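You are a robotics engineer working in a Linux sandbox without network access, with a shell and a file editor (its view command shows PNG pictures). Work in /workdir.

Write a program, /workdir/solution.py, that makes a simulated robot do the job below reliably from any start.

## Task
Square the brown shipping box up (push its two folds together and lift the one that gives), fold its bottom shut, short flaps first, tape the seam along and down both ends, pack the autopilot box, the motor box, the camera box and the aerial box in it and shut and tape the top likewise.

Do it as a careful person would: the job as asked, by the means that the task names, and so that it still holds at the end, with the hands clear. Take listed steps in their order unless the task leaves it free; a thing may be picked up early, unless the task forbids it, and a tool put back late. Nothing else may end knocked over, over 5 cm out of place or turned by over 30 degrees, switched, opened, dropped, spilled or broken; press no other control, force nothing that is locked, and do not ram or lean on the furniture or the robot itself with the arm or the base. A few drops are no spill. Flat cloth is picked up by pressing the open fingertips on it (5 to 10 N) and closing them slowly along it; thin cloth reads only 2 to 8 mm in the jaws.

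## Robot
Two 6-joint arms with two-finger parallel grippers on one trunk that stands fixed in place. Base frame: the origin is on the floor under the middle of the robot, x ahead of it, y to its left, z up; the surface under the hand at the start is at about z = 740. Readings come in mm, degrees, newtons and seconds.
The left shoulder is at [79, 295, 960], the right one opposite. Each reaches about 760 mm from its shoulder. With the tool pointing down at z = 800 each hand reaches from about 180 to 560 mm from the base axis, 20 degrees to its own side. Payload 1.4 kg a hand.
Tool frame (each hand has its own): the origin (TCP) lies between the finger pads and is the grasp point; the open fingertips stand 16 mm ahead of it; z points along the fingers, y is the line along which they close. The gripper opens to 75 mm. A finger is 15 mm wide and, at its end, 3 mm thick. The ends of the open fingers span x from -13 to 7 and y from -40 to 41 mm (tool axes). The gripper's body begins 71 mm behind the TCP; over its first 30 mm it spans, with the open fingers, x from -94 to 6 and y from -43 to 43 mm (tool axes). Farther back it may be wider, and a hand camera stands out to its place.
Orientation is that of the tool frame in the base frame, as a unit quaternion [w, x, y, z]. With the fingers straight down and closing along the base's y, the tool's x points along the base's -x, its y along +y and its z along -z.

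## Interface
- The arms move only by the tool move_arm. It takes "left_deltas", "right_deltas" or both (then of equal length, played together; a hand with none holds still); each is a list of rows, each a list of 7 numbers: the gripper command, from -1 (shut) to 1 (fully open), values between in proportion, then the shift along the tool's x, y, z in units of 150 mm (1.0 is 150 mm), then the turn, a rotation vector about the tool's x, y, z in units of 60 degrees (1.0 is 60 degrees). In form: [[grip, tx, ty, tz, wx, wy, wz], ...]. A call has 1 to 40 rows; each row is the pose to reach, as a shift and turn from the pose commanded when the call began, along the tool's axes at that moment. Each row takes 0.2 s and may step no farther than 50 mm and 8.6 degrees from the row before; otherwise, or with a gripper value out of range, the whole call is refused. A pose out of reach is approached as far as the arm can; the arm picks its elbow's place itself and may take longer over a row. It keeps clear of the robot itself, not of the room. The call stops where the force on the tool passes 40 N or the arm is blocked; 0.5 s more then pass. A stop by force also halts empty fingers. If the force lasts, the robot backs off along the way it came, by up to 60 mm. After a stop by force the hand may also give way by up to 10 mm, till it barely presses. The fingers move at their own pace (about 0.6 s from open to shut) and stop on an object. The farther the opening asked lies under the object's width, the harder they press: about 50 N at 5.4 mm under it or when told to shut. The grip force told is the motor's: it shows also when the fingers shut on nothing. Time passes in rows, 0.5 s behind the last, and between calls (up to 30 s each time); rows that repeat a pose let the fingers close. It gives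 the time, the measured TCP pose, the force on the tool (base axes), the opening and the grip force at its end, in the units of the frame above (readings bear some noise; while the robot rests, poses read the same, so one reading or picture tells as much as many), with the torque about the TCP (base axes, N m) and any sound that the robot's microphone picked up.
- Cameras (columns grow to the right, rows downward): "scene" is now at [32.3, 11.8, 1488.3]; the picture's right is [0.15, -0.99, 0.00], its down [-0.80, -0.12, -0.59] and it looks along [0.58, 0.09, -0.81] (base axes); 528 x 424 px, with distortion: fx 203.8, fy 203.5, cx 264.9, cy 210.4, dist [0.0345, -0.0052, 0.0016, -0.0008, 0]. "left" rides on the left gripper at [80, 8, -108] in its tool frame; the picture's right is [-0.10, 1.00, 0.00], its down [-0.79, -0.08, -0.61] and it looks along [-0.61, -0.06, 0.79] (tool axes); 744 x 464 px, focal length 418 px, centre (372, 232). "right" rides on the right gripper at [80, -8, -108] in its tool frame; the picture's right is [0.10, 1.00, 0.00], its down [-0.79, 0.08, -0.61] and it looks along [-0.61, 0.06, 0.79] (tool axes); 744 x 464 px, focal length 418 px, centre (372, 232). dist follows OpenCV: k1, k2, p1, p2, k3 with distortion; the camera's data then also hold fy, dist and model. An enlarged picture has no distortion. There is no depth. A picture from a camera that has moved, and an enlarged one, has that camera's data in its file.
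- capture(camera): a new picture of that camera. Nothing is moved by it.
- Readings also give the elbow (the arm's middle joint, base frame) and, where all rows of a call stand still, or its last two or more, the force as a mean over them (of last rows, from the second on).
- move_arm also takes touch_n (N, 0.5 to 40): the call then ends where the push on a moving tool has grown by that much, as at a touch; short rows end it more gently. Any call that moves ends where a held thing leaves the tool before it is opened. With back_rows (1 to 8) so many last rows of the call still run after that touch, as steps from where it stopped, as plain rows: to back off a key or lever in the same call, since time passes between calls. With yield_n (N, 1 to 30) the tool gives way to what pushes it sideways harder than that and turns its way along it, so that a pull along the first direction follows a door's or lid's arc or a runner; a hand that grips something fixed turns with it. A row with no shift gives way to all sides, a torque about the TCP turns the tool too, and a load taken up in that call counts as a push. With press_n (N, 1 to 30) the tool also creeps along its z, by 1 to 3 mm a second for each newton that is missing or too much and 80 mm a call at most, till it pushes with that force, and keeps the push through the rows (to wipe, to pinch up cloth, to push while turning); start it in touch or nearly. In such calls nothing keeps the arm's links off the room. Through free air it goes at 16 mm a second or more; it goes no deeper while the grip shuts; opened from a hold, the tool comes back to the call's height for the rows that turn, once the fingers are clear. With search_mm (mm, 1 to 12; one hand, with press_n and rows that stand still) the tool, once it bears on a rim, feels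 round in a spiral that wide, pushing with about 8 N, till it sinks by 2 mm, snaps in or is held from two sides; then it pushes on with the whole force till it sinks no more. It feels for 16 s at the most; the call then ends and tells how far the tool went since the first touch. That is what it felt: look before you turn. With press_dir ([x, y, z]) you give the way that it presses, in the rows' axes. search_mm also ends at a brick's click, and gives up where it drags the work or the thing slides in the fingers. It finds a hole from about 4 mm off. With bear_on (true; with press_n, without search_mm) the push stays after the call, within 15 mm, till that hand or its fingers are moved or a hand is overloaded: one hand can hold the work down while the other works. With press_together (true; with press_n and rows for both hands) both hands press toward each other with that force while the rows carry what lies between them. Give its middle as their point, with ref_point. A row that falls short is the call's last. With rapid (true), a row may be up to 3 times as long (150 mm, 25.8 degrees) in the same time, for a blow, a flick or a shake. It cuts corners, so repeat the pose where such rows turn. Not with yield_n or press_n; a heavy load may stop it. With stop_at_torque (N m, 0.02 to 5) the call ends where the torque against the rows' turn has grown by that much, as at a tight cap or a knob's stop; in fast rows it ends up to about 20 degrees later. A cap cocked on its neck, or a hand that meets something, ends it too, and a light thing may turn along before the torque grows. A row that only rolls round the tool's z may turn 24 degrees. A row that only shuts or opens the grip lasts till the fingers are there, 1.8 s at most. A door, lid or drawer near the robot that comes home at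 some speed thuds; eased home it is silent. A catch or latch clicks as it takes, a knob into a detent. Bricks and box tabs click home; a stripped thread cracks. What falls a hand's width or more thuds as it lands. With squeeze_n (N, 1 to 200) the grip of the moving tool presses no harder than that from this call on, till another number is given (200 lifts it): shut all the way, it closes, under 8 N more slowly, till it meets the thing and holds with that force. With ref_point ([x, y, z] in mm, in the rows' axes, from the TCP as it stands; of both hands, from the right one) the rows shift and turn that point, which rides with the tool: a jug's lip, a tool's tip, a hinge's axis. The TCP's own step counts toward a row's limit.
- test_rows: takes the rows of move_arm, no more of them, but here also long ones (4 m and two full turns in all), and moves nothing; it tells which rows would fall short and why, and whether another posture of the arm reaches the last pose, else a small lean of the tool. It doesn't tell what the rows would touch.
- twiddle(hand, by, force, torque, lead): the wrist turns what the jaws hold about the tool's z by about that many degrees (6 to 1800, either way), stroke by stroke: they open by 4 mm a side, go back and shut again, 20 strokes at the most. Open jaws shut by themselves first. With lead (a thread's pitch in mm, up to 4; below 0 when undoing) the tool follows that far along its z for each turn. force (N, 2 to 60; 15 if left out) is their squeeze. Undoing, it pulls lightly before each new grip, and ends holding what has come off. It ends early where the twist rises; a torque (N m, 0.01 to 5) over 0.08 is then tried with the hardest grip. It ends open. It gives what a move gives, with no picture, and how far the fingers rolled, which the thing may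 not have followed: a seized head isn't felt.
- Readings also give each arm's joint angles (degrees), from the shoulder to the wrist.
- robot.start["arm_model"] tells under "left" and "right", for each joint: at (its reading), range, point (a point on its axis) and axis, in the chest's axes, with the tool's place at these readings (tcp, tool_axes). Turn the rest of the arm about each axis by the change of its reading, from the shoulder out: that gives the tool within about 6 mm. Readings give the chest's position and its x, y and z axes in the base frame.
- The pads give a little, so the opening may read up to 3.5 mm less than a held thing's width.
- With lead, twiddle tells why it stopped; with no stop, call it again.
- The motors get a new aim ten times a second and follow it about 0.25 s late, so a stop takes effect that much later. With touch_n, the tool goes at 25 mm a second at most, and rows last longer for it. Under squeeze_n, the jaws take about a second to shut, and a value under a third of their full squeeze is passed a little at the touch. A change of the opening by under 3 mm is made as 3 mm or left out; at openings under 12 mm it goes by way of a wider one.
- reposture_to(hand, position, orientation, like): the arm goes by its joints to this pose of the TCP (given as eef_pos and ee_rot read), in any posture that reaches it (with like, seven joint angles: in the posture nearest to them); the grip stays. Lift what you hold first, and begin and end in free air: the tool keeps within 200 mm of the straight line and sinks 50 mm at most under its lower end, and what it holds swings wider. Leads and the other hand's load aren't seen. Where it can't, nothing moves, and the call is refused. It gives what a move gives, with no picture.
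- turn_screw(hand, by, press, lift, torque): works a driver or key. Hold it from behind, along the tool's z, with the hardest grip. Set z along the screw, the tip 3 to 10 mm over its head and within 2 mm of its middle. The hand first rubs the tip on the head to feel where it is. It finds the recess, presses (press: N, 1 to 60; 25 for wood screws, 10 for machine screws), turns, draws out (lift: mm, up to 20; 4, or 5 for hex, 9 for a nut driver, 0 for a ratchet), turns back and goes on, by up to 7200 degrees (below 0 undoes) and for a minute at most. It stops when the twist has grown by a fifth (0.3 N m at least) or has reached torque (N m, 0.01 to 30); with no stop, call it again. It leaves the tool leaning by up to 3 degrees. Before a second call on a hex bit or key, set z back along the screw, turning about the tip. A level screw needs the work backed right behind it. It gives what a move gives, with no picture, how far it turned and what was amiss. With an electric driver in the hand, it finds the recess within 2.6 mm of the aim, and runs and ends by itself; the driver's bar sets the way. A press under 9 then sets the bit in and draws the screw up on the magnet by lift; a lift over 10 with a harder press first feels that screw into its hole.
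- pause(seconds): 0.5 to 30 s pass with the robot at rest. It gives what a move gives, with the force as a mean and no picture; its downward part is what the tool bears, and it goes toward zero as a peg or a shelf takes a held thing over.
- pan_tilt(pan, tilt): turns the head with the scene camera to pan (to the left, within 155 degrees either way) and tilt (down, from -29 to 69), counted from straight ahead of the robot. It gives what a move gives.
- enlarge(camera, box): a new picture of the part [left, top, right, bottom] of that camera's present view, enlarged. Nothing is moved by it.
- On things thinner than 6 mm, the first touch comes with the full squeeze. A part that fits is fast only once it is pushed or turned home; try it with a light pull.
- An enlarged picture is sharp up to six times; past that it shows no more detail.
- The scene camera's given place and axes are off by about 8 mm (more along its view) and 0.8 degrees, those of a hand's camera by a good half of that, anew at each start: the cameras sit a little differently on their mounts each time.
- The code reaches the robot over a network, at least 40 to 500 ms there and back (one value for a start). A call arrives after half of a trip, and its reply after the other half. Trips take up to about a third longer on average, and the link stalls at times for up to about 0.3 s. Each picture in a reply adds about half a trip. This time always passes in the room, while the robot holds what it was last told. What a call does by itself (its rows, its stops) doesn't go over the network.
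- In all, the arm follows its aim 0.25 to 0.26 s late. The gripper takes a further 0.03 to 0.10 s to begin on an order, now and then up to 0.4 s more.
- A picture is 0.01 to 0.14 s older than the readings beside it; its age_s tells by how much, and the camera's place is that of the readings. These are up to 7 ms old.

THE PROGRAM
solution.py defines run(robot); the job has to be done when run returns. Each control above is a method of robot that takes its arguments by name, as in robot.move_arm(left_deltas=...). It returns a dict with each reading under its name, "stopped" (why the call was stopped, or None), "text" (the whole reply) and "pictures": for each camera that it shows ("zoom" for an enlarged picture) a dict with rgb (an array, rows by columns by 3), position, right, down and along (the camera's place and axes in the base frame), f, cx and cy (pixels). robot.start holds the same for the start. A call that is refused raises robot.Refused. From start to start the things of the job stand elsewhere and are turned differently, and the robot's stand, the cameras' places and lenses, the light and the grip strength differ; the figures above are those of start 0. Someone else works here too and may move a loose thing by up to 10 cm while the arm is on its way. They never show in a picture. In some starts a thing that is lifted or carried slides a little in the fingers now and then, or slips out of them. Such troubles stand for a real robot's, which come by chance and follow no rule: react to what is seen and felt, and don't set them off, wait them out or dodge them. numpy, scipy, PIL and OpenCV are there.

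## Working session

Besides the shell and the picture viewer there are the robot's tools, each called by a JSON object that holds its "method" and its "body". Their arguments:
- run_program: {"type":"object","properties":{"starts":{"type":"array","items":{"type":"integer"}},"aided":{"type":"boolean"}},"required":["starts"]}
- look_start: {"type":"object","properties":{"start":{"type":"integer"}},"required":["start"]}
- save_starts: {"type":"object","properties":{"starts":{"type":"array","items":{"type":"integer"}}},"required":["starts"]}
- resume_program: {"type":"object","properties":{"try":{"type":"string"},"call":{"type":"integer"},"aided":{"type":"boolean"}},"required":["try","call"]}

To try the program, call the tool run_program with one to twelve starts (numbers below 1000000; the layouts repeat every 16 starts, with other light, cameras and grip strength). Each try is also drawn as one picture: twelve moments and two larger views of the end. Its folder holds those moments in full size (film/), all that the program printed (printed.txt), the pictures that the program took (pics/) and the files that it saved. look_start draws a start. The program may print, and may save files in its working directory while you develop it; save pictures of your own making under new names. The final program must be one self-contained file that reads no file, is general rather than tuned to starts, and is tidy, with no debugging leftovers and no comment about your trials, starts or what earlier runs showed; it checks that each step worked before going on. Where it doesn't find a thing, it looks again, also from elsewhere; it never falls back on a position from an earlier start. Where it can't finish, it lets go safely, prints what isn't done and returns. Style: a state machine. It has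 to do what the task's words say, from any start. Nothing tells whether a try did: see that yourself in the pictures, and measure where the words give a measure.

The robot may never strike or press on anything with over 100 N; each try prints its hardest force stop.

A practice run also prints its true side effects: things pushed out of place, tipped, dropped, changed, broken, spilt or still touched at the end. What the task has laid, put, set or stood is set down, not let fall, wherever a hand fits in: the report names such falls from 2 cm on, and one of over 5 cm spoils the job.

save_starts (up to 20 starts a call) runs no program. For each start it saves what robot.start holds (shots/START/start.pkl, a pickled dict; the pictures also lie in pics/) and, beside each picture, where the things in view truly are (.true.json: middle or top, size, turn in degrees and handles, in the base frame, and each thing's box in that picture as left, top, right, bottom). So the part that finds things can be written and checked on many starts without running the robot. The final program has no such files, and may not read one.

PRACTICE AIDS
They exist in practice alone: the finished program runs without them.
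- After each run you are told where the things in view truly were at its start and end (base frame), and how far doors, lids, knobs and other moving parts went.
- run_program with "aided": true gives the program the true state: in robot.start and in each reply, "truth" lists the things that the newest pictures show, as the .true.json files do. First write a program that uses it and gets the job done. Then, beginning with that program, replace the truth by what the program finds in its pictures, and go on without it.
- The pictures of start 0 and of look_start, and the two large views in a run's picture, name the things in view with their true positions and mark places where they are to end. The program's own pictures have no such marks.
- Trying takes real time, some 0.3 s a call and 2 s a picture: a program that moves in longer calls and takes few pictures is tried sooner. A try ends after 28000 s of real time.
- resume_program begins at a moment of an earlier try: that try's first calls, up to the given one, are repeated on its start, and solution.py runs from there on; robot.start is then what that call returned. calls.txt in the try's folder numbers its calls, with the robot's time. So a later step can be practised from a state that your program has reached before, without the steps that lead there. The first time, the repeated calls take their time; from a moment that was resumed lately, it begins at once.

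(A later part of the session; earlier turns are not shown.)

```bash
cd /workdir; wc -l src/*.py dev/*.py; ls runs | tail -5
```

```text
   430 src/a_arm.py
   257 src/b_eye.py
   419 src/c_job.py
   372 src/d_job.py
    26 src/e_main.py
     7 dev/S.py
   107 dev/base.py
    19 dev/cam.py
    22 dev/col.py
   108 dev/dbg.py
    90 dev/dbg_old.py
    60 dev/dry.py
    40 dev/e1.py
    22 dev/e10.py
    34 dev/e11.py
    34 dev/e12.py
    13 dev/e13.py
    22 dev/e14.py
    18 dev/e15.py
    18 dev/e16.py
    26 dev/e17.py
    23 dev/e18.py
    29 dev/e2.py
    43 dev/e20.py
    27 dev/e21.py
    15 dev/e22.py
    38 dev/e3.py
    40 dev/e4.py
    21 dev/e5.py
    19 dev/e6.py
    26 dev/e7.py
    18 dev/e8.py
    17 dev/e9.py
    10 dev/ed.py
    33 dev/fake.py
    30 dev/fit1.py
    11 dev/fit2.py
    21 dev/k1.py
    12 dev/k2.py
    14 dev/k3.py
    12 dev/k4.py
    28 dev/k5.py
    18 dev/kin0.py
    11 dev/kp.py
     7 dev/lay.py
    12 dev/mont.py
   173 dev/rig.py
    93 dev/rig_old.py
    10 dev/sk.py
     7 dev/st.py
    18 dev/t1.py
    23 dev/v1.py
   164 dev/z_dev.py
  3167 total
057_start3
058_start3
059_start3
060_start3
061_start3
```

```bash
cd /workdir; cat src/a_arm.py
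```

```text
"""Squares up a flat shipping box, shuts and tapes its bottom, packs four small boxes and shuts and tapes its top."""
from itertools import islice, product

import cv2
import numpy as np
from scipy.optimize import least_squares
from scipy.spatial.transform import Rotation as Rot


class Trouble(Exception):
    """A step cannot be done as planned."""


class Moved(Trouble):
    """A thing is no longer where it was seen."""


# ---------------------------------------------------------------- geometry (mm, degrees, newtons)

UP = np.array([0.0, 0.0, 1.0])


def vec(*values):
    return np.array(values, float)


def unit(v):
    return np.asarray(v, float) / np.linalg.norm(v)


def sin(deg):
    return np.sin(np.radians(deg))


def cos(deg):
    return np.cos(np.radians(deg))


def rx(deg):
    return vec([1, 0, 0], [0, cos(deg), -sin(deg)], [0, sin(deg), cos(deg)])


def ry(deg):
    return vec([cos(deg), 0, sin(deg)], [0, 1, 0], [-sin(deg), 0, cos(deg)])


def rz(deg):
    return vec([cos(deg), -sin(deg), 0], [sin(deg), cos(deg), 0], [0, 0, 1])


def bearing(v):
    return np.degrees(np.arctan2(v[1], v[0]))


def wrap(deg, period=360):
    return (deg + period / 2) % period - period / 2


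def corners(xs, ys, zs):
    return np.array([(x, y, z) for x in xs for y in ys for z in zs], float)


TABLE = 740.0
DOWN = np.diag([-1.0, 1.0, -1.0])


class Place:
    """Where a thing stands on the table and how it is turned."""

    def __init__(self, x, y, yaw):
        self.x, self.y, self.yaw = x, y, yaw
        self.p, self.R = vec(x, y, TABLE), rz(yaw)

    def at(self, *point):
        return self.p + self.R @ point

    def all(self, points):
        return self.p + points @ self.R.T

    def local(self, points):
        return (points - self.p) @ self.R

    def moved(self, u, v, turn=0.0):
        return Place(*self.at(u, v, 0)[:2], self.yaw + turn)

    def toward(self, other, share):
        return Place(*(self.p + (other.p - self.p) * share)[:2], self.yaw + wrap(other.yaw - self.yaw) * share)

    def near(self, other, mm, deg):
        return np.linalg.norm(self.p - other.p) < mm and abs(wrap(self.yaw - other.yaw)) < deg


class Block:
    """The room that solids (arrays of points) take up, as an upright cuboid turned like a place."""

    def __init__(self, place, solids):
        points = place.local(np.concatenate(solids))
        self.place, self.low, self.high = place, points.min(axis=0), points.max(axis=0)

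    def distance(self, points):
        local = self.place.local(points)
        return np.linalg.norm(np.maximum(np.maximum(self.low - local, local - self.high), 0), axis=-1)


def lean(heading, tilt, side=0.0):
    """A tool that points down, but by `tilt` toward the heading and by `side` to the left of it."""
    return rz(heading) @ rx(side) @ ry(-tilt) @ DOWN


# ---------------------------------------------------------------- the arms

LEFT, RIGHT = 1, -1
LIMITS = vec([-148, 173], [-88, 118], [2, 175], [-88, 88], [2, 178], [-118, 118])
STIFFNESS = vec(80, 80, 80, 10, 10, 10)
FRICTION = vec(0.23, 0.55, 0.38, 0.28, 0.32, 0.28)
FLANGE = vec([0, 0, 1], [0, 1, 0], [-1, 0, 0])
WRIST_TO_TCP = vec(44, 0, 166.3)
TIP = vec(0, 0, 16)
LENS = vec(80, 0, -108)
GRIPPER = vec([-46, 0, -100, 48], [-44, 0, -160, 44], [25, 0, -120, 28], [80, 0, -108, 29])
FINGER = vec([-3, 2, 10, 6], [-11, 7, -10, 12], [-22, 11, -33, 17], [-38, 14, -55, 22])


def arm_base(side):
    return vec(60, 300 * side, 960)


def forward(side, q):
    """The tool's position and axes at these joint angles, and the points and axes of the six joints."""
    R0 = rz(-side * q[0])
    shoulder = arm_base(side) + R0 @ [20, 0, 0]
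    elbow = shoulder + R0 @ ry(q[1]) @ [0, 0, 264]
    wrist = elbow + R0 @ ry(q[1] + q[2] - 90) @ [245, 0, 60]
    R3 = R0 @ ry(q[1] + q[2] + q[3] - 90)
    swivel = wrist + R3 @ [74, 0, 0]
    R = R3 @ rz(side * (q[4] - 90)) @ rx(-side * q[5]) @ FLANGE
    points = np.array([arm_base(side), shoulder, elbow, wrist, swivel, swivel])
    axes = np.array([-side * UP, R0[:, 1], R0[:, 1], R0[:, 1], side * R3[:, 2], -side * R[:, 2]])
    return swivel + R @ WRIST_TO_TCP, R, points, axes


def inverse(side, p, R):
    """The joint angles for a pose, and how many degrees they keep from their limits (below 0: out of reach)."""
    w = p - R @ WRIST_TO_TCP - arm_base(side)
    L = rz(-bearing(w)) @ R @ FLANGE.T
    swivel = np.degrees(np.arcsin(np.clip(L[1, 0], -1, 1)))
    pitch = wrap(bearing((L[0, 0], -L[2, 0])) - 60) + 60
    M = rz(-swivel) @ ry(-pitch) @ L
    out, up = np.hypot(w[0], w[1]) - 20 - 74 * cos(pitch), w[2] + 74 * sin(pitch)
    a, b, span = 264.0, np.hypot(245, 60), np.hypot(out, up)
    d = np.clip(span, 15.0, a + b - 0.01)
    bend = 180 - np.degrees(np.arccos((a * a + b * b - d * d) / (2 * a * b)))
    q2 = bearing((up, out)) - np.degrees(np.arccos((a * a + d * d - b * b) / (2 * a * d)))
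    q3 = bend + bearing((245, 60))
    q = vec(-side * bearing(w), q2, q3, pitch - q2 - q3 + 90, 90 + side * swivel, -side * bearing(M[1:, 1]))
    return q, min(np.min(np.minimum(q - LIMITS[:, 0], LIMITS[:, 1] - q)), bend - 10 - max(0.0, span - d))


def leeway(side, p, R):
    """The margin of a pose to the joints' limits and to the plate that carries the arms (below 0: unusable)."""
    q, margin = inverse(side, p, R)
    joints = forward(side, q)[2]
    parts = [(p + R @ LENS, 32), (joints[3], 42), (joints[4], 42)]
    return min(margin, *(np.hypot(max(c[0] - 165, 0), max(c[2] - 835, 0)) - r for c, r in parts))


class Aim:
    """A pose of a hand, its grip command, and the push that it gives there at a point of the tool."""

    def __init__(self, p=None, R=None, grip=None, push=(0, 0, 0), at=TIP):
        self.p, self.R, self.grip, self.push, self.at = p, R, grip, vec(*push), at

    def after(self, last):
        p, R, grip = (b if a is None else a for a, b in zip((self.p, self.R, self.grip), (last.p, last.R, last.grip)))
        return Aim(p, R, grip, self.push, self.at)

    def point(self):
        return self.p + self.R @ self.at

    def shifted(self, by, grip=None, push=(0, 0, 0)):
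        return Aim(self.p + by, self.R, self.grip if grip is None else grip, push, self.at)

    def back(self, mm, grip=None):
        return self.shifted(-mm * self.R[:, 2], grip)

    def wrench(self):
        return np.r_[self.push, np.cross(self.R @ self.at / 1000, self.push)]


SHUT = -1.0


def gap(mm):
    """The grip command for an opening."""
    return min(mm / 37.5 - 1, 1.0)


def point_aim(point, R, grip=SHUT, push=(0, 0, 0), at=TIP):
    return Aim(point - R @ at, R, grip, push, at)


class Hand:
    """What a hand reads, and what it is told. Its aims are true places: `offset` is how far off its readings are."""

    def __init__(self, name, side, reply):
        self.name, self.side = name, side
        self.offset = np.zeros(3)
        self.bear()
        self.read(reply)
        self.rest(gap(self.width))

    def bear(self, weight=0.0, at=(0, 0, 0), bulk=()):
        """Notes what the hand holds: its weight, where that acts, and balls (x, y, z, radius) round it."""
        self.weight, self.weight_at, self.bulk = weight, vec(*at), np.reshape(bulk, (-1, 4))

    def read(self, reply):
        w, x, y, z = reply[self.name + '_ee_rot']
        self.rot = Rot.from_quat([x, y, z, w]).as_matrix()
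        self.reading = vec(*reply[self.name + '_eef_pos'])
        self.q = np.delete(vec(*reply[self.name + '_joint angles']), 2)
        self.width = reply[self.name + '_grip_width']

    def rest(self, grip):
        self.sent, self.aim = (self.reading, self.rot), Aim(self.point(np.zeros(3)), self.rot, grip)
        self.lead, self.bias = np.zeros(6), np.zeros(6)

    def point(self, at=TIP):
        return self.reading + self.offset + self.rot @ at

    def error(self):
        return self.point(self.aim.at) - self.aim.point()

    def joints(self, p, R):
        return inverse(self.side, p - self.offset, R)[0]

    def leeway(self, *aims):
        return min(leeway(self.side, aim.p - self.offset, aim.R) for aim in aims)

    def azimuth(self, point):
        return bearing(point - arm_base(self.side))

    def posed(self, q, grip=None):
        p, R = forward(self.side, q)[:2]
        return Aim(p + self.offset, R, grip)

    def balls(self, aim):
        """Balls round the hand, its forearm and its load: their centres and radii."""
        finger = FINGER + (0, 18.75 * (1 + (self.aim.grip if aim.grip is None else aim.grip)), 0, 0)
        parts = np.r_[GRIPPER, finger, finger * (1, -1, 1, 1), self.bulk]
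        elbow, wrist, swivel = forward(self.side, self.joints(aim.p, aim.R))[2][2:5] + self.offset
        arm = [swivel, wrist, wrist + (elbow - wrist) / 3, wrist + (elbow - wrist) / 1.5]
        return np.r_[aim.p + parts[:, :3] @ aim.R.T, arm], np.r_[parts[:, 3], 42, 45, 42, 42]

    def room(self, aim, blocks, others=()):
        """How far the hand keeps from the table, from each block, and from each other set of balls."""
        centres, radii = self.balls(aim)
        gaps = [centres[:, 2] - TABLE] + [block.distance(centres) for block in blocks]
        gaps += [np.min(np.linalg.norm(centres[:, None] - c, axis=2) - r, axis=1) for c, r in others]
        return np.min(np.array(gaps) - radii, axis=1)

    def route(self, aim, blocks, others):
        """Three aims between which the joints can swing to an aim, raising the arm as far as things in the way need."""
        q0, q1 = self.joints(self.aim.p, self.aim.R), self.joints(aim.p, aim.R)
        need = np.minimum(20, np.minimum(self.room(self.aim, blocks, others), self.room(aim, blocks, others)) - 3)
        least, best = min(self.leeway(self.aim), 0.0) - 0.4, (-np.inf, None)
        raises = [vec(0, -up, fold, 0, 0, 0) for up, fold in ((0, 0), (10, 0), (22, 0), (22, 14), (38, 0), (45, 22))]
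        for a, b in sorted(product(raises, raises), key=lambda pair: np.abs(pair).sum()):
            stops = [q0, q0 + a, q1 + b, q1]
            way = [q for u, v in zip(stops, stops[1:]) for q in np.linspace(u, v, int(np.abs(v - u).max() / 5) + 2)]
            aims = [self.posed(q, aim.grip) for q in way]
            if self.leeway(*aims) > least and all(np.allclose(self.joints(m.p, m.R), q, atol=1) for m, q in zip(aims, way)):
                spare = min(np.min(self.room(m, blocks, others) - need) for m in aims)
                best = max(best, (spare, stops), key=lambda b: b[0])
                if spare >= 0:
                    break
        if best[0] < -18:
            raise Trouble('the %s hand finds no way to %s' % (self.name, np.round(aim.p)))
        return [self.posed(q, aim.grip) for q in best[1][1:3]] + [aim]

    def way(self, start, end, swing=False):
        """The pose at each share of a leg: on a straight line, or with the joints turning evenly."""
        if swing:
            q0, q1 = self.joints(start.p, start.R), self.joints(end.p, end.R)

            def swung(share):
                p, R = forward(self.side, q0 + (q1 - q0) * share)[:2]
                return p + self.offset, R
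            return swung
        turn = Rot.from_matrix(start.R.T @ end.R).as_rotvec()
        a, b = start.p + start.R @ end.at, end.point()

        def straight(share):
            R = start.R @ Rot.from_rotvec(turn * share).as_matrix()
            return a + (b - a) * share - R @ end.at, R
        return straight

    def command(self, q, wrench):
        """The pose to ask for so that the soft joints come to rest at q while giving this wrench."""
        p, R, points, axes = forward(self.side, q)
        force = wrench[:3] + UP * self.weight
        torque = wrench[3:] + np.cross(R @ self.weight_at / 1000, UP) * self.weight
        load = np.sum(axes * (torque + np.cross((p - points) / 1000, force)), axis=1)
        asked = np.clip(q + np.degrees(load / STIFFNESS) + self.lead + self.bias, LIMITS[:, 0] + 0.3, LIMITS[:, 1] - 0.3)
        asked[2] = max(asked[2], 20.0)
        return forward(self.side, asked)[:2]

    def correct(self, gain=0.8, most=6.0):
        """Adds what the hand still lacks of its aim to its command, up to a push of about `most` newtons."""
        bias = self.bias + gain * (self.joints(self.aim.p, self.aim.R) - inverse(self.side, self.reading, self.rot)[0])
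        self.bias = bias / max(1.0, np.max(np.abs(bias) / (most * vec(0.3, 0.3, 0.3, 1.2, 1.0, 0.6))))


def rows_needed(poses, step):
    """How many rows a list of evenly spaced poses takes."""
    pace = max(max(np.linalg.norm(b[0] - a[0]) / step, np.degrees(Rot.from_matrix(a[1].T @ b[1]).magnitude()) / 7.5)
               for a, b in zip(poses, poses[1:]))
    return max(1, int(np.ceil((len(poses) - 1) * pace)))


class Leg:
    """A stretch of motion: aims by hand, its least number of rows, its longest step, and whether the joints swing."""

    def __init__(self, aims, rows=1, step=40.0, swing=False):
        self.aims, self.rows, self.step, self.swing = aims, rows, step, swing


class Rig:
    """Moves the two soft arms, feeding forward the forces, loads and joint friction that would bend them off."""

    def __init__(self, robot):
        self.robot, self.heard, self.stopped = robot, '', None
        self.hands = Hand('left', LEFT, robot.start), Hand('right', RIGHT, robot.start)

    def go(self, *legs, **options):
        """Plays legs (a bare dict of aims is a plain leg). Tells whether they ran without a stop."""
        legs = [leg if isinstance(leg, Leg) else Leg(leg) for leg in legs]
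        used = [h for h in self.hands if any(h in leg.aims for leg in legs)]
        now, plan = {h: h.aim for h in used}, {h: [] for h in used}
        for leg in legs:
            to = {h: leg.aims[h].after(now[h]) if h in leg.aims else now[h] for h in used}
            ways = {h: h.way(now[h], to[h], leg.swing) for h in used}
            n = max([leg.rows] + [int(np.linalg.norm(to[h].push - now[h].push) / 4 + 0.99) for h in used] +
                    [rows_needed([way(s) for s in np.linspace(0, 1, 9)], leg.step) for way in ways.values()])
            for h in used:
                least = min(h.leeway(now[h]), 0.0) - 0.5
                for s in np.arange(1, n + 1) / n:
                    p, R = ways[h](s)
                    if h.leeway(Aim(p, R)) < least:
                        raise Trouble('the %s hand cannot reach %s' % (h.name, np.round(p)))
                    wrench = now[h].wrench() * (1 - s) + to[h].wrench() * s
                    plan[h].append((h.joints(p, R), wrench, to[h].grip, leg.swing and h in leg.aims))
            now = to
        rows = {h: self.commands(h, plan[h]) for h in used}
        for h in used:
            h.aim = now[h]
        return self.send(rows, options)

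    def do(self, *legs, **options):
        if not self.go(*legs, **options):
            raise Trouble('a move was stopped: %s' % self.stopped)
        for h in self.hands:
            if np.linalg.norm(h.error()) > 42:
                raise Trouble('the %s hand is held up' % h.name)

    def travel(self, aims, blocks):
        """Takes hands through free air to their aims."""
        routes = {}
        for h, aim in aims.items():
            others = [o.balls(a) for o in self.hands if o is not h for a in (o.aim, aims.get(o, o.aim))]
            routes[h] = h.route(aim, blocks, others)
        now, legs = {h: h.aim for h in aims}, []
        for stage in zip(*routes.values()):
            to = dict(zip(routes, stage))
            if any(np.linalg.norm(to[h].p - now[h].p) > 0.5 for h in aims):
                legs.append(Leg(to, swing=True))
            now = to
        self.do(*legs or [aims])

    @staticmethod
    def commands(h, plan):
        rows, last = [], h.joints(h.aim.p, h.aim.R)
        for q, wrench, grip, afresh in plan:
            h.lead, last = np.clip(h.lead + q - last, -FRICTION, FRICTION), q
            h.bias = h.bias * (0.6 if afresh else 1.0)
            rows.append(h.command(q, wrench) + (grip,))
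        return rows

    def send(self, rows, options):
        """Sends rows, parting those that step too far. After a stop the hands aim where they are."""
        fine, last, self.heard = [], {h: h.sent for h in rows}, ''
        for row in zip(*rows.values()):
            row = dict(zip(rows, row))
            n = max(rows_needed([last[h], row[h]], 46.0) for h in rows)
            ways = {h: h.way(Aim(*last[h]), Aim(*row[h][:2], at=np.zeros(3))) for h in rows}
            fine += [{h: ways[h](k / n) + row[h][2:] for h in rows} for k in range(1, n + 1)]
            last = {h: row[h][:2] for h in rows}
        for i in range(0, len(fine), 40):
            part, deltas = fine[i:i + 40], {}
            for h in rows:
                p0, R0 = h.sent
                deltas[h.name + '_deltas'] = [
                    np.r_[grip, R0.T @ (p - p0) / 150, np.degrees(Rot.from_matrix(R0.T @ R).as_rotvec()) / 60].tolist()
                    for p, R, grip in (row[h] for row in part)]
            reply = self.note(self.robot.move_arm(**deltas, **options))
            for h in rows:
                h.sent = part[-1][h][:2]
                if reply['stopped']:
                    h.rest(part[0][h][2])
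            if reply['stopped']:
                return False
        return True

    def note(self, reply):
        for h in self.hands:
            h.read(reply)
        self.stopped = reply['stopped']
        self.heard += ' '.join(line for line in reply['text'].splitlines() if line.startswith('heard'))
        return reply

    def wait(self, seconds):
        self.note(self.robot.pause(seconds=seconds))

    def settle(self, *hands, within=2.0, tries=3):
        """Brings free hands onto their aims."""
        for _ in range(tries):
            off = [h for h in hands if np.linalg.norm(h.error()) > within]
            for h in off:
                h.correct()
            if off:
                self.go({h: h.aim for h in off})
```

```bash
cd /workdir; cat src/b_eye.py
```

```text
# ---------------------------------------------------------------- the things of the job

LENGTH, WIDTH, WALL, FLAP, CARD = 220.0, 150.0, 101.0, 76.0, 3.5
ITEMS = {'autopilot': ('blue', (95, 54, 30)), 'motor': ('red', (55, 50, 40)),
         'camera': ('yellow', (65, 45, 35)), 'aerial': ('green', (85, 36, 30))}
ROLL, HANDLE, ROLLER = vec(37, 8, 0), vec(-45, -17, 0), vec(142, -51, 0)
GUN_MIDDLE = 29.0


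def tube(place, shear, far):
    """The box on a long wall, whose middle is the place: its end walls raised by `shear`, its far flaps `far` long."""
    shift, ends = WIDTH * cos(shear), (-WALL / 2 - FLAP, WALL / 2 + far)
    return [place.all(np.r_[corners((-112, 112), ends, (0,)),
                            corners((shift - 112, shift + 112), ends, (WIDTH * sin(shear) + 2 * CARD,))])]


def carton(place, rim, short, long):
    """The box standing with its rim at this height and its upper flaps turned in by these angles."""
    u, v = LENGTH / 2 + CARD, WIDTH / 2 + CARD
    solids = [corners((-u, u), (-v, v), (0, rim))]
    for s in (1, -1):
        solids.append(np.r_[corners((s * u,), (7 - v, v - 7), (rim - CARD,)),
                            corners((s * (u - FLAP * sin(short)),), (7 - v, v - 7), (rim - CARD + FLAP * cos(short),))])
        solids.append(np.r_[corners((4 - u, u - 4), (s * v,), (rim,)),
                            corners((4 - u, u - 4), (s * (v - FLAP * sin(long)),), (rim + FLAP * cos(long),))])
    return [place.all(solid) for solid in solids]


def cuboid(place, length, width, height):
    return [place.all(corners((-length / 2, length / 2), (-width / 2, width / 2), (0, height)))]


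def gun(place):
    roll = [ROLL + (54.5 * cos(a), 54.5 * sin(a), z) for a in range(0, 360, 20) for z in (5, 53)]
    return [place.all(np.array(roll)), place.all(corners((-153, -23), (-28, -6), (4, 36)))]


class Thing:
    """A thing on the table: its outline is shape(place, *form), and it looks the same when turned by `period`."""

    def __init__(self, name, colour, shape, form=(), period=180):
        self.name, self.colour, self.shape, self.form, self.period = name, colour, shape, form, period
        self.place = None

    def solids(self, place=None):
        return self.shape(place or self.place, *self.form)

    def block(self, place=None):
        return Block(place or self.place, self.solids(place))


# ---------------------------------------------------------------- pictures

def tints(rgb):
    """Redness, yellowness and lightness of each pixel, as logarithms."""
    logs = np.log(cv2.GaussianBlur(np.asarray(rgb, np.float32), (0, 0), 0.8) + 6)
    return np.dstack([logs[..., 0] - logs[..., 1], logs[..., 1] - logs[..., 2], logs.mean(axis=2)])


def table_tint(rgb):
    """The commonest beige of a picture."""
    pixels = tints(rgb)[::3, ::3].reshape(-1, 3)
    tint = vec(0.09, 0.19, 5.0)
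    for radius in (0.09, 0.07, 0.05, 0.05):
        alike = (np.linalg.norm(pixels[:, :2] - tint[:2], axis=1) < radius) & (pixels[:, 2] > 4.2)
        if alike.sum() > 200:
            tint = np.median(pixels[alike], axis=0)
    return tint


class View:
    """An undistorted picture with its camera's place, and its pixels sorted by colour."""

    def __init__(self, picture, table, shift=(0, 0, 0), twist=np.eye(3)):
        self.origin = vec(*picture['position']) + shift
        self.axes = twist @ np.column_stack([picture['right'], picture['down'], picture['along']])
        self.f, self.centre = picture['f'], vec(picture['cx'], picture['cy'])
        red, yellow, self.light = np.moveaxis(tints(picture['rgb']) - table, 2, 0)
        self.warmth, self.hidden = red + yellow, np.zeros(red.shape, bool)
        self.colour = {'blue': yellow < -0.45, 'green': (red < -0.35) & (yellow > -0.45),
                       'red': (red > 0.4) & (yellow < 0.2), 'yellow': (yellow > 0.55) & (red < 0.19),
                       'orange': (yellow > 0.38) & (red > 0.19),
                       'brown': (self.warmth > 0.14) & (red > 0.04) & (red < 0.4) & (yellow > 0.02) & (yellow < 0.38),
                       'beige': (np.hypot(red, yellow) < 0.1) & (self.light > -0.7)}
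        self.colour['dark'] = (self.light < -0.6) & (np.abs(self.warmth + 0.15) < 0.25)

    def pixels(self, points):
        seen = (points - self.origin) @ self.axes
        return self.centre + self.f * seen[..., :2] / np.maximum(seen[..., 2:], 20.0)

    def on_level(self, pixel, z):
        ray = self.axes @ np.r_[(pixel - self.centre) / self.f, 1]
        return self.origin + ray * (z - self.origin[2]) / ray[2]

    def scale(self, point):
        """Pixels to a millimetre at a point."""
        return self.f / max((point - self.origin) @ self.axes[:, 2], 20.0)

    def sample(self, image, points):
        where = self.pixels(points).astype(np.float32)
        return cv2.remap(image.astype(np.float32), where[..., 0], where[..., 1], cv2.INTER_LINEAR)

    def cover(self, solids):
        mask = np.zeros(self.light.shape, np.uint8)
        for solid in solids:
            cv2.fillConvexPoly(mask, cv2.convexHull(np.int32(self.pixels(solid) * 16)), 1, shift=4)
        return mask

    def hide_arms(self, hands):
        mask = self.hidden.astype(np.uint8)
        for h in hands:
            joints = forward(h.side, h.q)[2][1:5]
            for a, b, radius in zip(joints, joints[1:], (62, 56, 45)):
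                ends = [tuple(int(v) for v in self.pixels(p)) for p in (a, b)]
                cv2.line(mask, *ends, 1, int(2 * radius * max(self.scale(a), self.scale(b))))
        self.hidden = mask > 0

    def hide(self, solids, margin):
        size = 2 * int(margin * self.scale(solids[0][0])) + 1
        self.hidden = self.hidden | (cv2.dilate(self.cover(solids), np.ones((size, size), np.uint8)) > 0)

    def any(self, *colours):
        return np.any([self.colour[c] for c in colours], axis=0)

    def votes(self, colour, scale):
        """For each pixel, how far it speaks for (up to 1) or against (down to -1) a thing of this colour."""
        printed = ('blue', 'green', 'red', 'yellow')
        if colour == 'brown':
            votes = np.where(self.any('brown', 'orange'), 1.0, np.where(self.any('dark', *printed), 0.0, -1.0))
        elif colour == 'orange':
            votes = np.where(self.any('orange', 'red'), 1.0, np.where(self.any('dark'), 0.0, -1.0))
        else:
            own = cv2.morphologyEx(self.any(colour).astype(np.uint8), cv2.MORPH_OPEN, np.ones((2, 2)))
            label = (self.warmth < -0.13) & (cv2.distanceTransform(1 - own, cv2.DIST_L2, 3) < 17 * scale)
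            votes = np.where(self.any(colour), 1.0, np.where(label, 0.7, -0.3))
            votes = np.where(self.any('beige', *(c for c in printed if c != colour)), -1.0, votes)
            votes = np.where(self.any('dark'), 0.0, votes)
        return (votes * ~self.hidden).astype(np.float32)

    def fit(self, votes, shape, guess, steps):
        """The numbers for which the outline of shape(*numbers) takes in the most votes, by a pattern search."""
        def score(numbers):
            mask = self.cover(shape(*numbers))
            return cv2.mean(votes, mask)[0] * cv2.countNonZero(mask)

        best = vec(*guess)
        top, moves = score(best), [move for move in np.diag(vec(*steps)) if move.any()]
        moves += [a + s * b for i, a in enumerate(moves) for b in moves[:i] for s in (1, -1)]
        for size in (1, 0.5, 0.25, 0.12, 0.06):
            for _ in range(15):
                before = top
                for trial in (s * size * move for move in moves for s in (1, -1)):
                    value = score(best + trial)
                    if value > top:
                        best, top = best + trial, value
                if top == before:
                    break
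        return best, top

    def agreement(self, votes, solids):
        """How well an outline suits the votes, from 0 to 1: full inside, empty just outside, and mostly in sight."""
        inside = self.cover(solids)
        rim = int(2 * max(3, 8 * self.scale(solids[0].mean(axis=0))) + 1)
        around = cv2.dilate(inside, np.ones((rim, rim), np.uint8)) > inside
        inner = (inside > 0) & ~(cv2.erode(inside, np.ones((rim, rim), np.uint8)) > 0)
        good = np.sum(votes[inner] > 0) + np.sum(votes[around] < 0)
        bad = np.sum(votes[inner] < -0.5) + np.sum(votes[around] > 0)
        return good / max(good + bad, 0.4 * (inner.sum() + around.sum()), 1)

    def find(self, thing, seeds, loose=()):
        """The best fit of a thing from these places, with steps `loose` for its form: (agreement, place, form)."""
        def shape(x, y, yaw, *form):
            return thing.shape(Place(x, y, yaw), *form)

        if not seeds:
            return 0.0, None, None
        votes = self.votes(thing.colour, self.scale(seeds[0].p))
        steps = (14, 14, 8) + (loose or (0,) * len(thing.form))
        fits = [self.fit(votes, shape, (s.x, s.y, s.yaw, *thing.form), steps) for s in seeds]
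        best = max(fits, key=lambda fit: fit[1])[0]
        return self.agreement(votes, shape(*best)), Place(*best[:3]), tuple(best[3:])

    def blobs(self, colour, z, least):
        """The middles, at height z, of the patches of a colour that are over `least` mm2, largest first."""
        mask = cv2.morphologyEx((self.colour[colour] & ~self.hidden).astype(np.uint8), cv2.MORPH_CLOSE, np.ones((3, 3)))
        _, _, stats, middles = cv2.connectedComponentsWithStats(mask)
        points = [self.on_level(m, z) for m in middles[1:]]
        found = [(area / self.scale(p) ** 2, p) for area, p in zip(stats[1:, cv2.CC_STAT_AREA], points)]
        found.sort(key=lambda blob: -blob[0])
        return [p for area, p in found if area > least and 130 < p[0] < 850 and abs(p[1]) < 850]

    def fingertip(self, hand):
        """The pixel where the shut fingers of a hand end, or None."""
        tip, along = hand.point(), hand.rot[:, 2]
        guess, scale = self.pixels(tip), self.scale(tip)
        ahead = unit(self.pixels(tip + along) - guess)
        grey = ((self.light < -0.45) & (self.warmth < 0.0) & (self.warmth > -0.5)).astype(np.uint8)
        labels = cv2.connectedComponents(cv2.morphologyEx(grey, cv2.MORPH_OPEN, np.ones((2, 2))))[1]
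        root = labels[self.cover([hand.point(np.zeros(3)) + corners((-40, 0), (-12, 12), (-70, -45)) @ hand.rot.T]) > 0]
        if not root.any():
            return None
        spots = np.argwhere(labels == np.bincount(root[root > 0]).argmax())[:, ::-1] - 0.5
        spots = spots[np.linalg.norm(spots - guess, axis=1) < 50 * scale]
        if len(spots) < 50:
            return None
        reach = spots @ ahead
        end = spots[reach > reach.max() - 2.0 * scale]
        pointed = np.ptp(end @ (ahead[1], -ahead[0])) < 20 * scale and np.linalg.norm(end.mean(axis=0) - guess) < 38 * scale
        return end.mean(axis=0) + ahead * scale if pointed else None


class Eye:
    """Takes pictures, and corrects the scene camera's place by where it has seen the fingertips."""

    def __init__(self, robot, hands):
        self.robot, self.hands = robot, hands
        self.shift, self.twist, self.tints, self.whole = np.zeros(3), np.eye(3), {}, None

    def turn(self, pan, tilt):
        self.robot.pan_tilt(pan=pan, tilt=tilt)
        picture = self.robot.capture(camera='scene')['pictures']['scene']
        self.tints['scene'] = table_tint(picture['rgb'])
        self.whole = View(picture, self.tints['scene'])

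    def look(self, points, margin):
        """An enlarged scene picture that holds these points."""
        spots = self.whole.pixels(np.atleast_2d(points))
        size = vec(*self.whole.light.shape[::-1])
        room = margin * self.whole.scale(np.atleast_2d(points).mean(axis=0))
        half = size * min(np.max((np.ptp(spots, axis=0) / 2 + room) / size), 0.5)
        middle = np.clip((spots.min(axis=0) + spots.max(axis=0)) / 2, half, size - half)
        reply = self.robot.enlarge(camera='scene', box=[int(v) for v in np.r_[middle - half, middle + half]])
        view = View(reply['pictures']['zoom'], self.tints['scene'], self.shift, self.twist)
        view.hide_arms(self.hands)
        return view

    def from_hand(self, hand):
        picture = self.robot.capture(camera=hand.name)['pictures'][hand.name]
        return View(picture, self.tints.setdefault(hand.name, table_tint(picture['rgb'])), hand.offset)

    def calibrate(self, sightings):
        """Fits the camera's place and the hands' offsets to sightings (view, hand, read fingertip, pixel)."""
        def misses(x):
            twist = Rot.from_rotvec(np.radians(x[3:6])).as_matrix()
            errors = [x / np.repeat([6.0, 0.55, 2.5, 2.5], 3)]
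            for view, hand, tip, pixel in sightings:
                seen = (tip + x[6:].reshape(2, 3)[self.hands.index(hand)] - view.origin - x[:3]) @ twist @ view.axes
                errors.append((seen[:2] - (pixel - view.centre) * seen[2] / view.f) / 3.0)
            return np.concatenate(errors)

        x = least_squares(misses, np.zeros(12), loss='soft_l1', f_scale=2.0).x
        self.shift, self.twist = x[:3], Rot.from_rotvec(np.radians(x[3:6])).as_matrix()
        for hand, offset in zip(self.hands, x[6:].reshape(2, 3)):
            hand.offset = offset
            hand.aim = hand.aim.shifted(offset)
```

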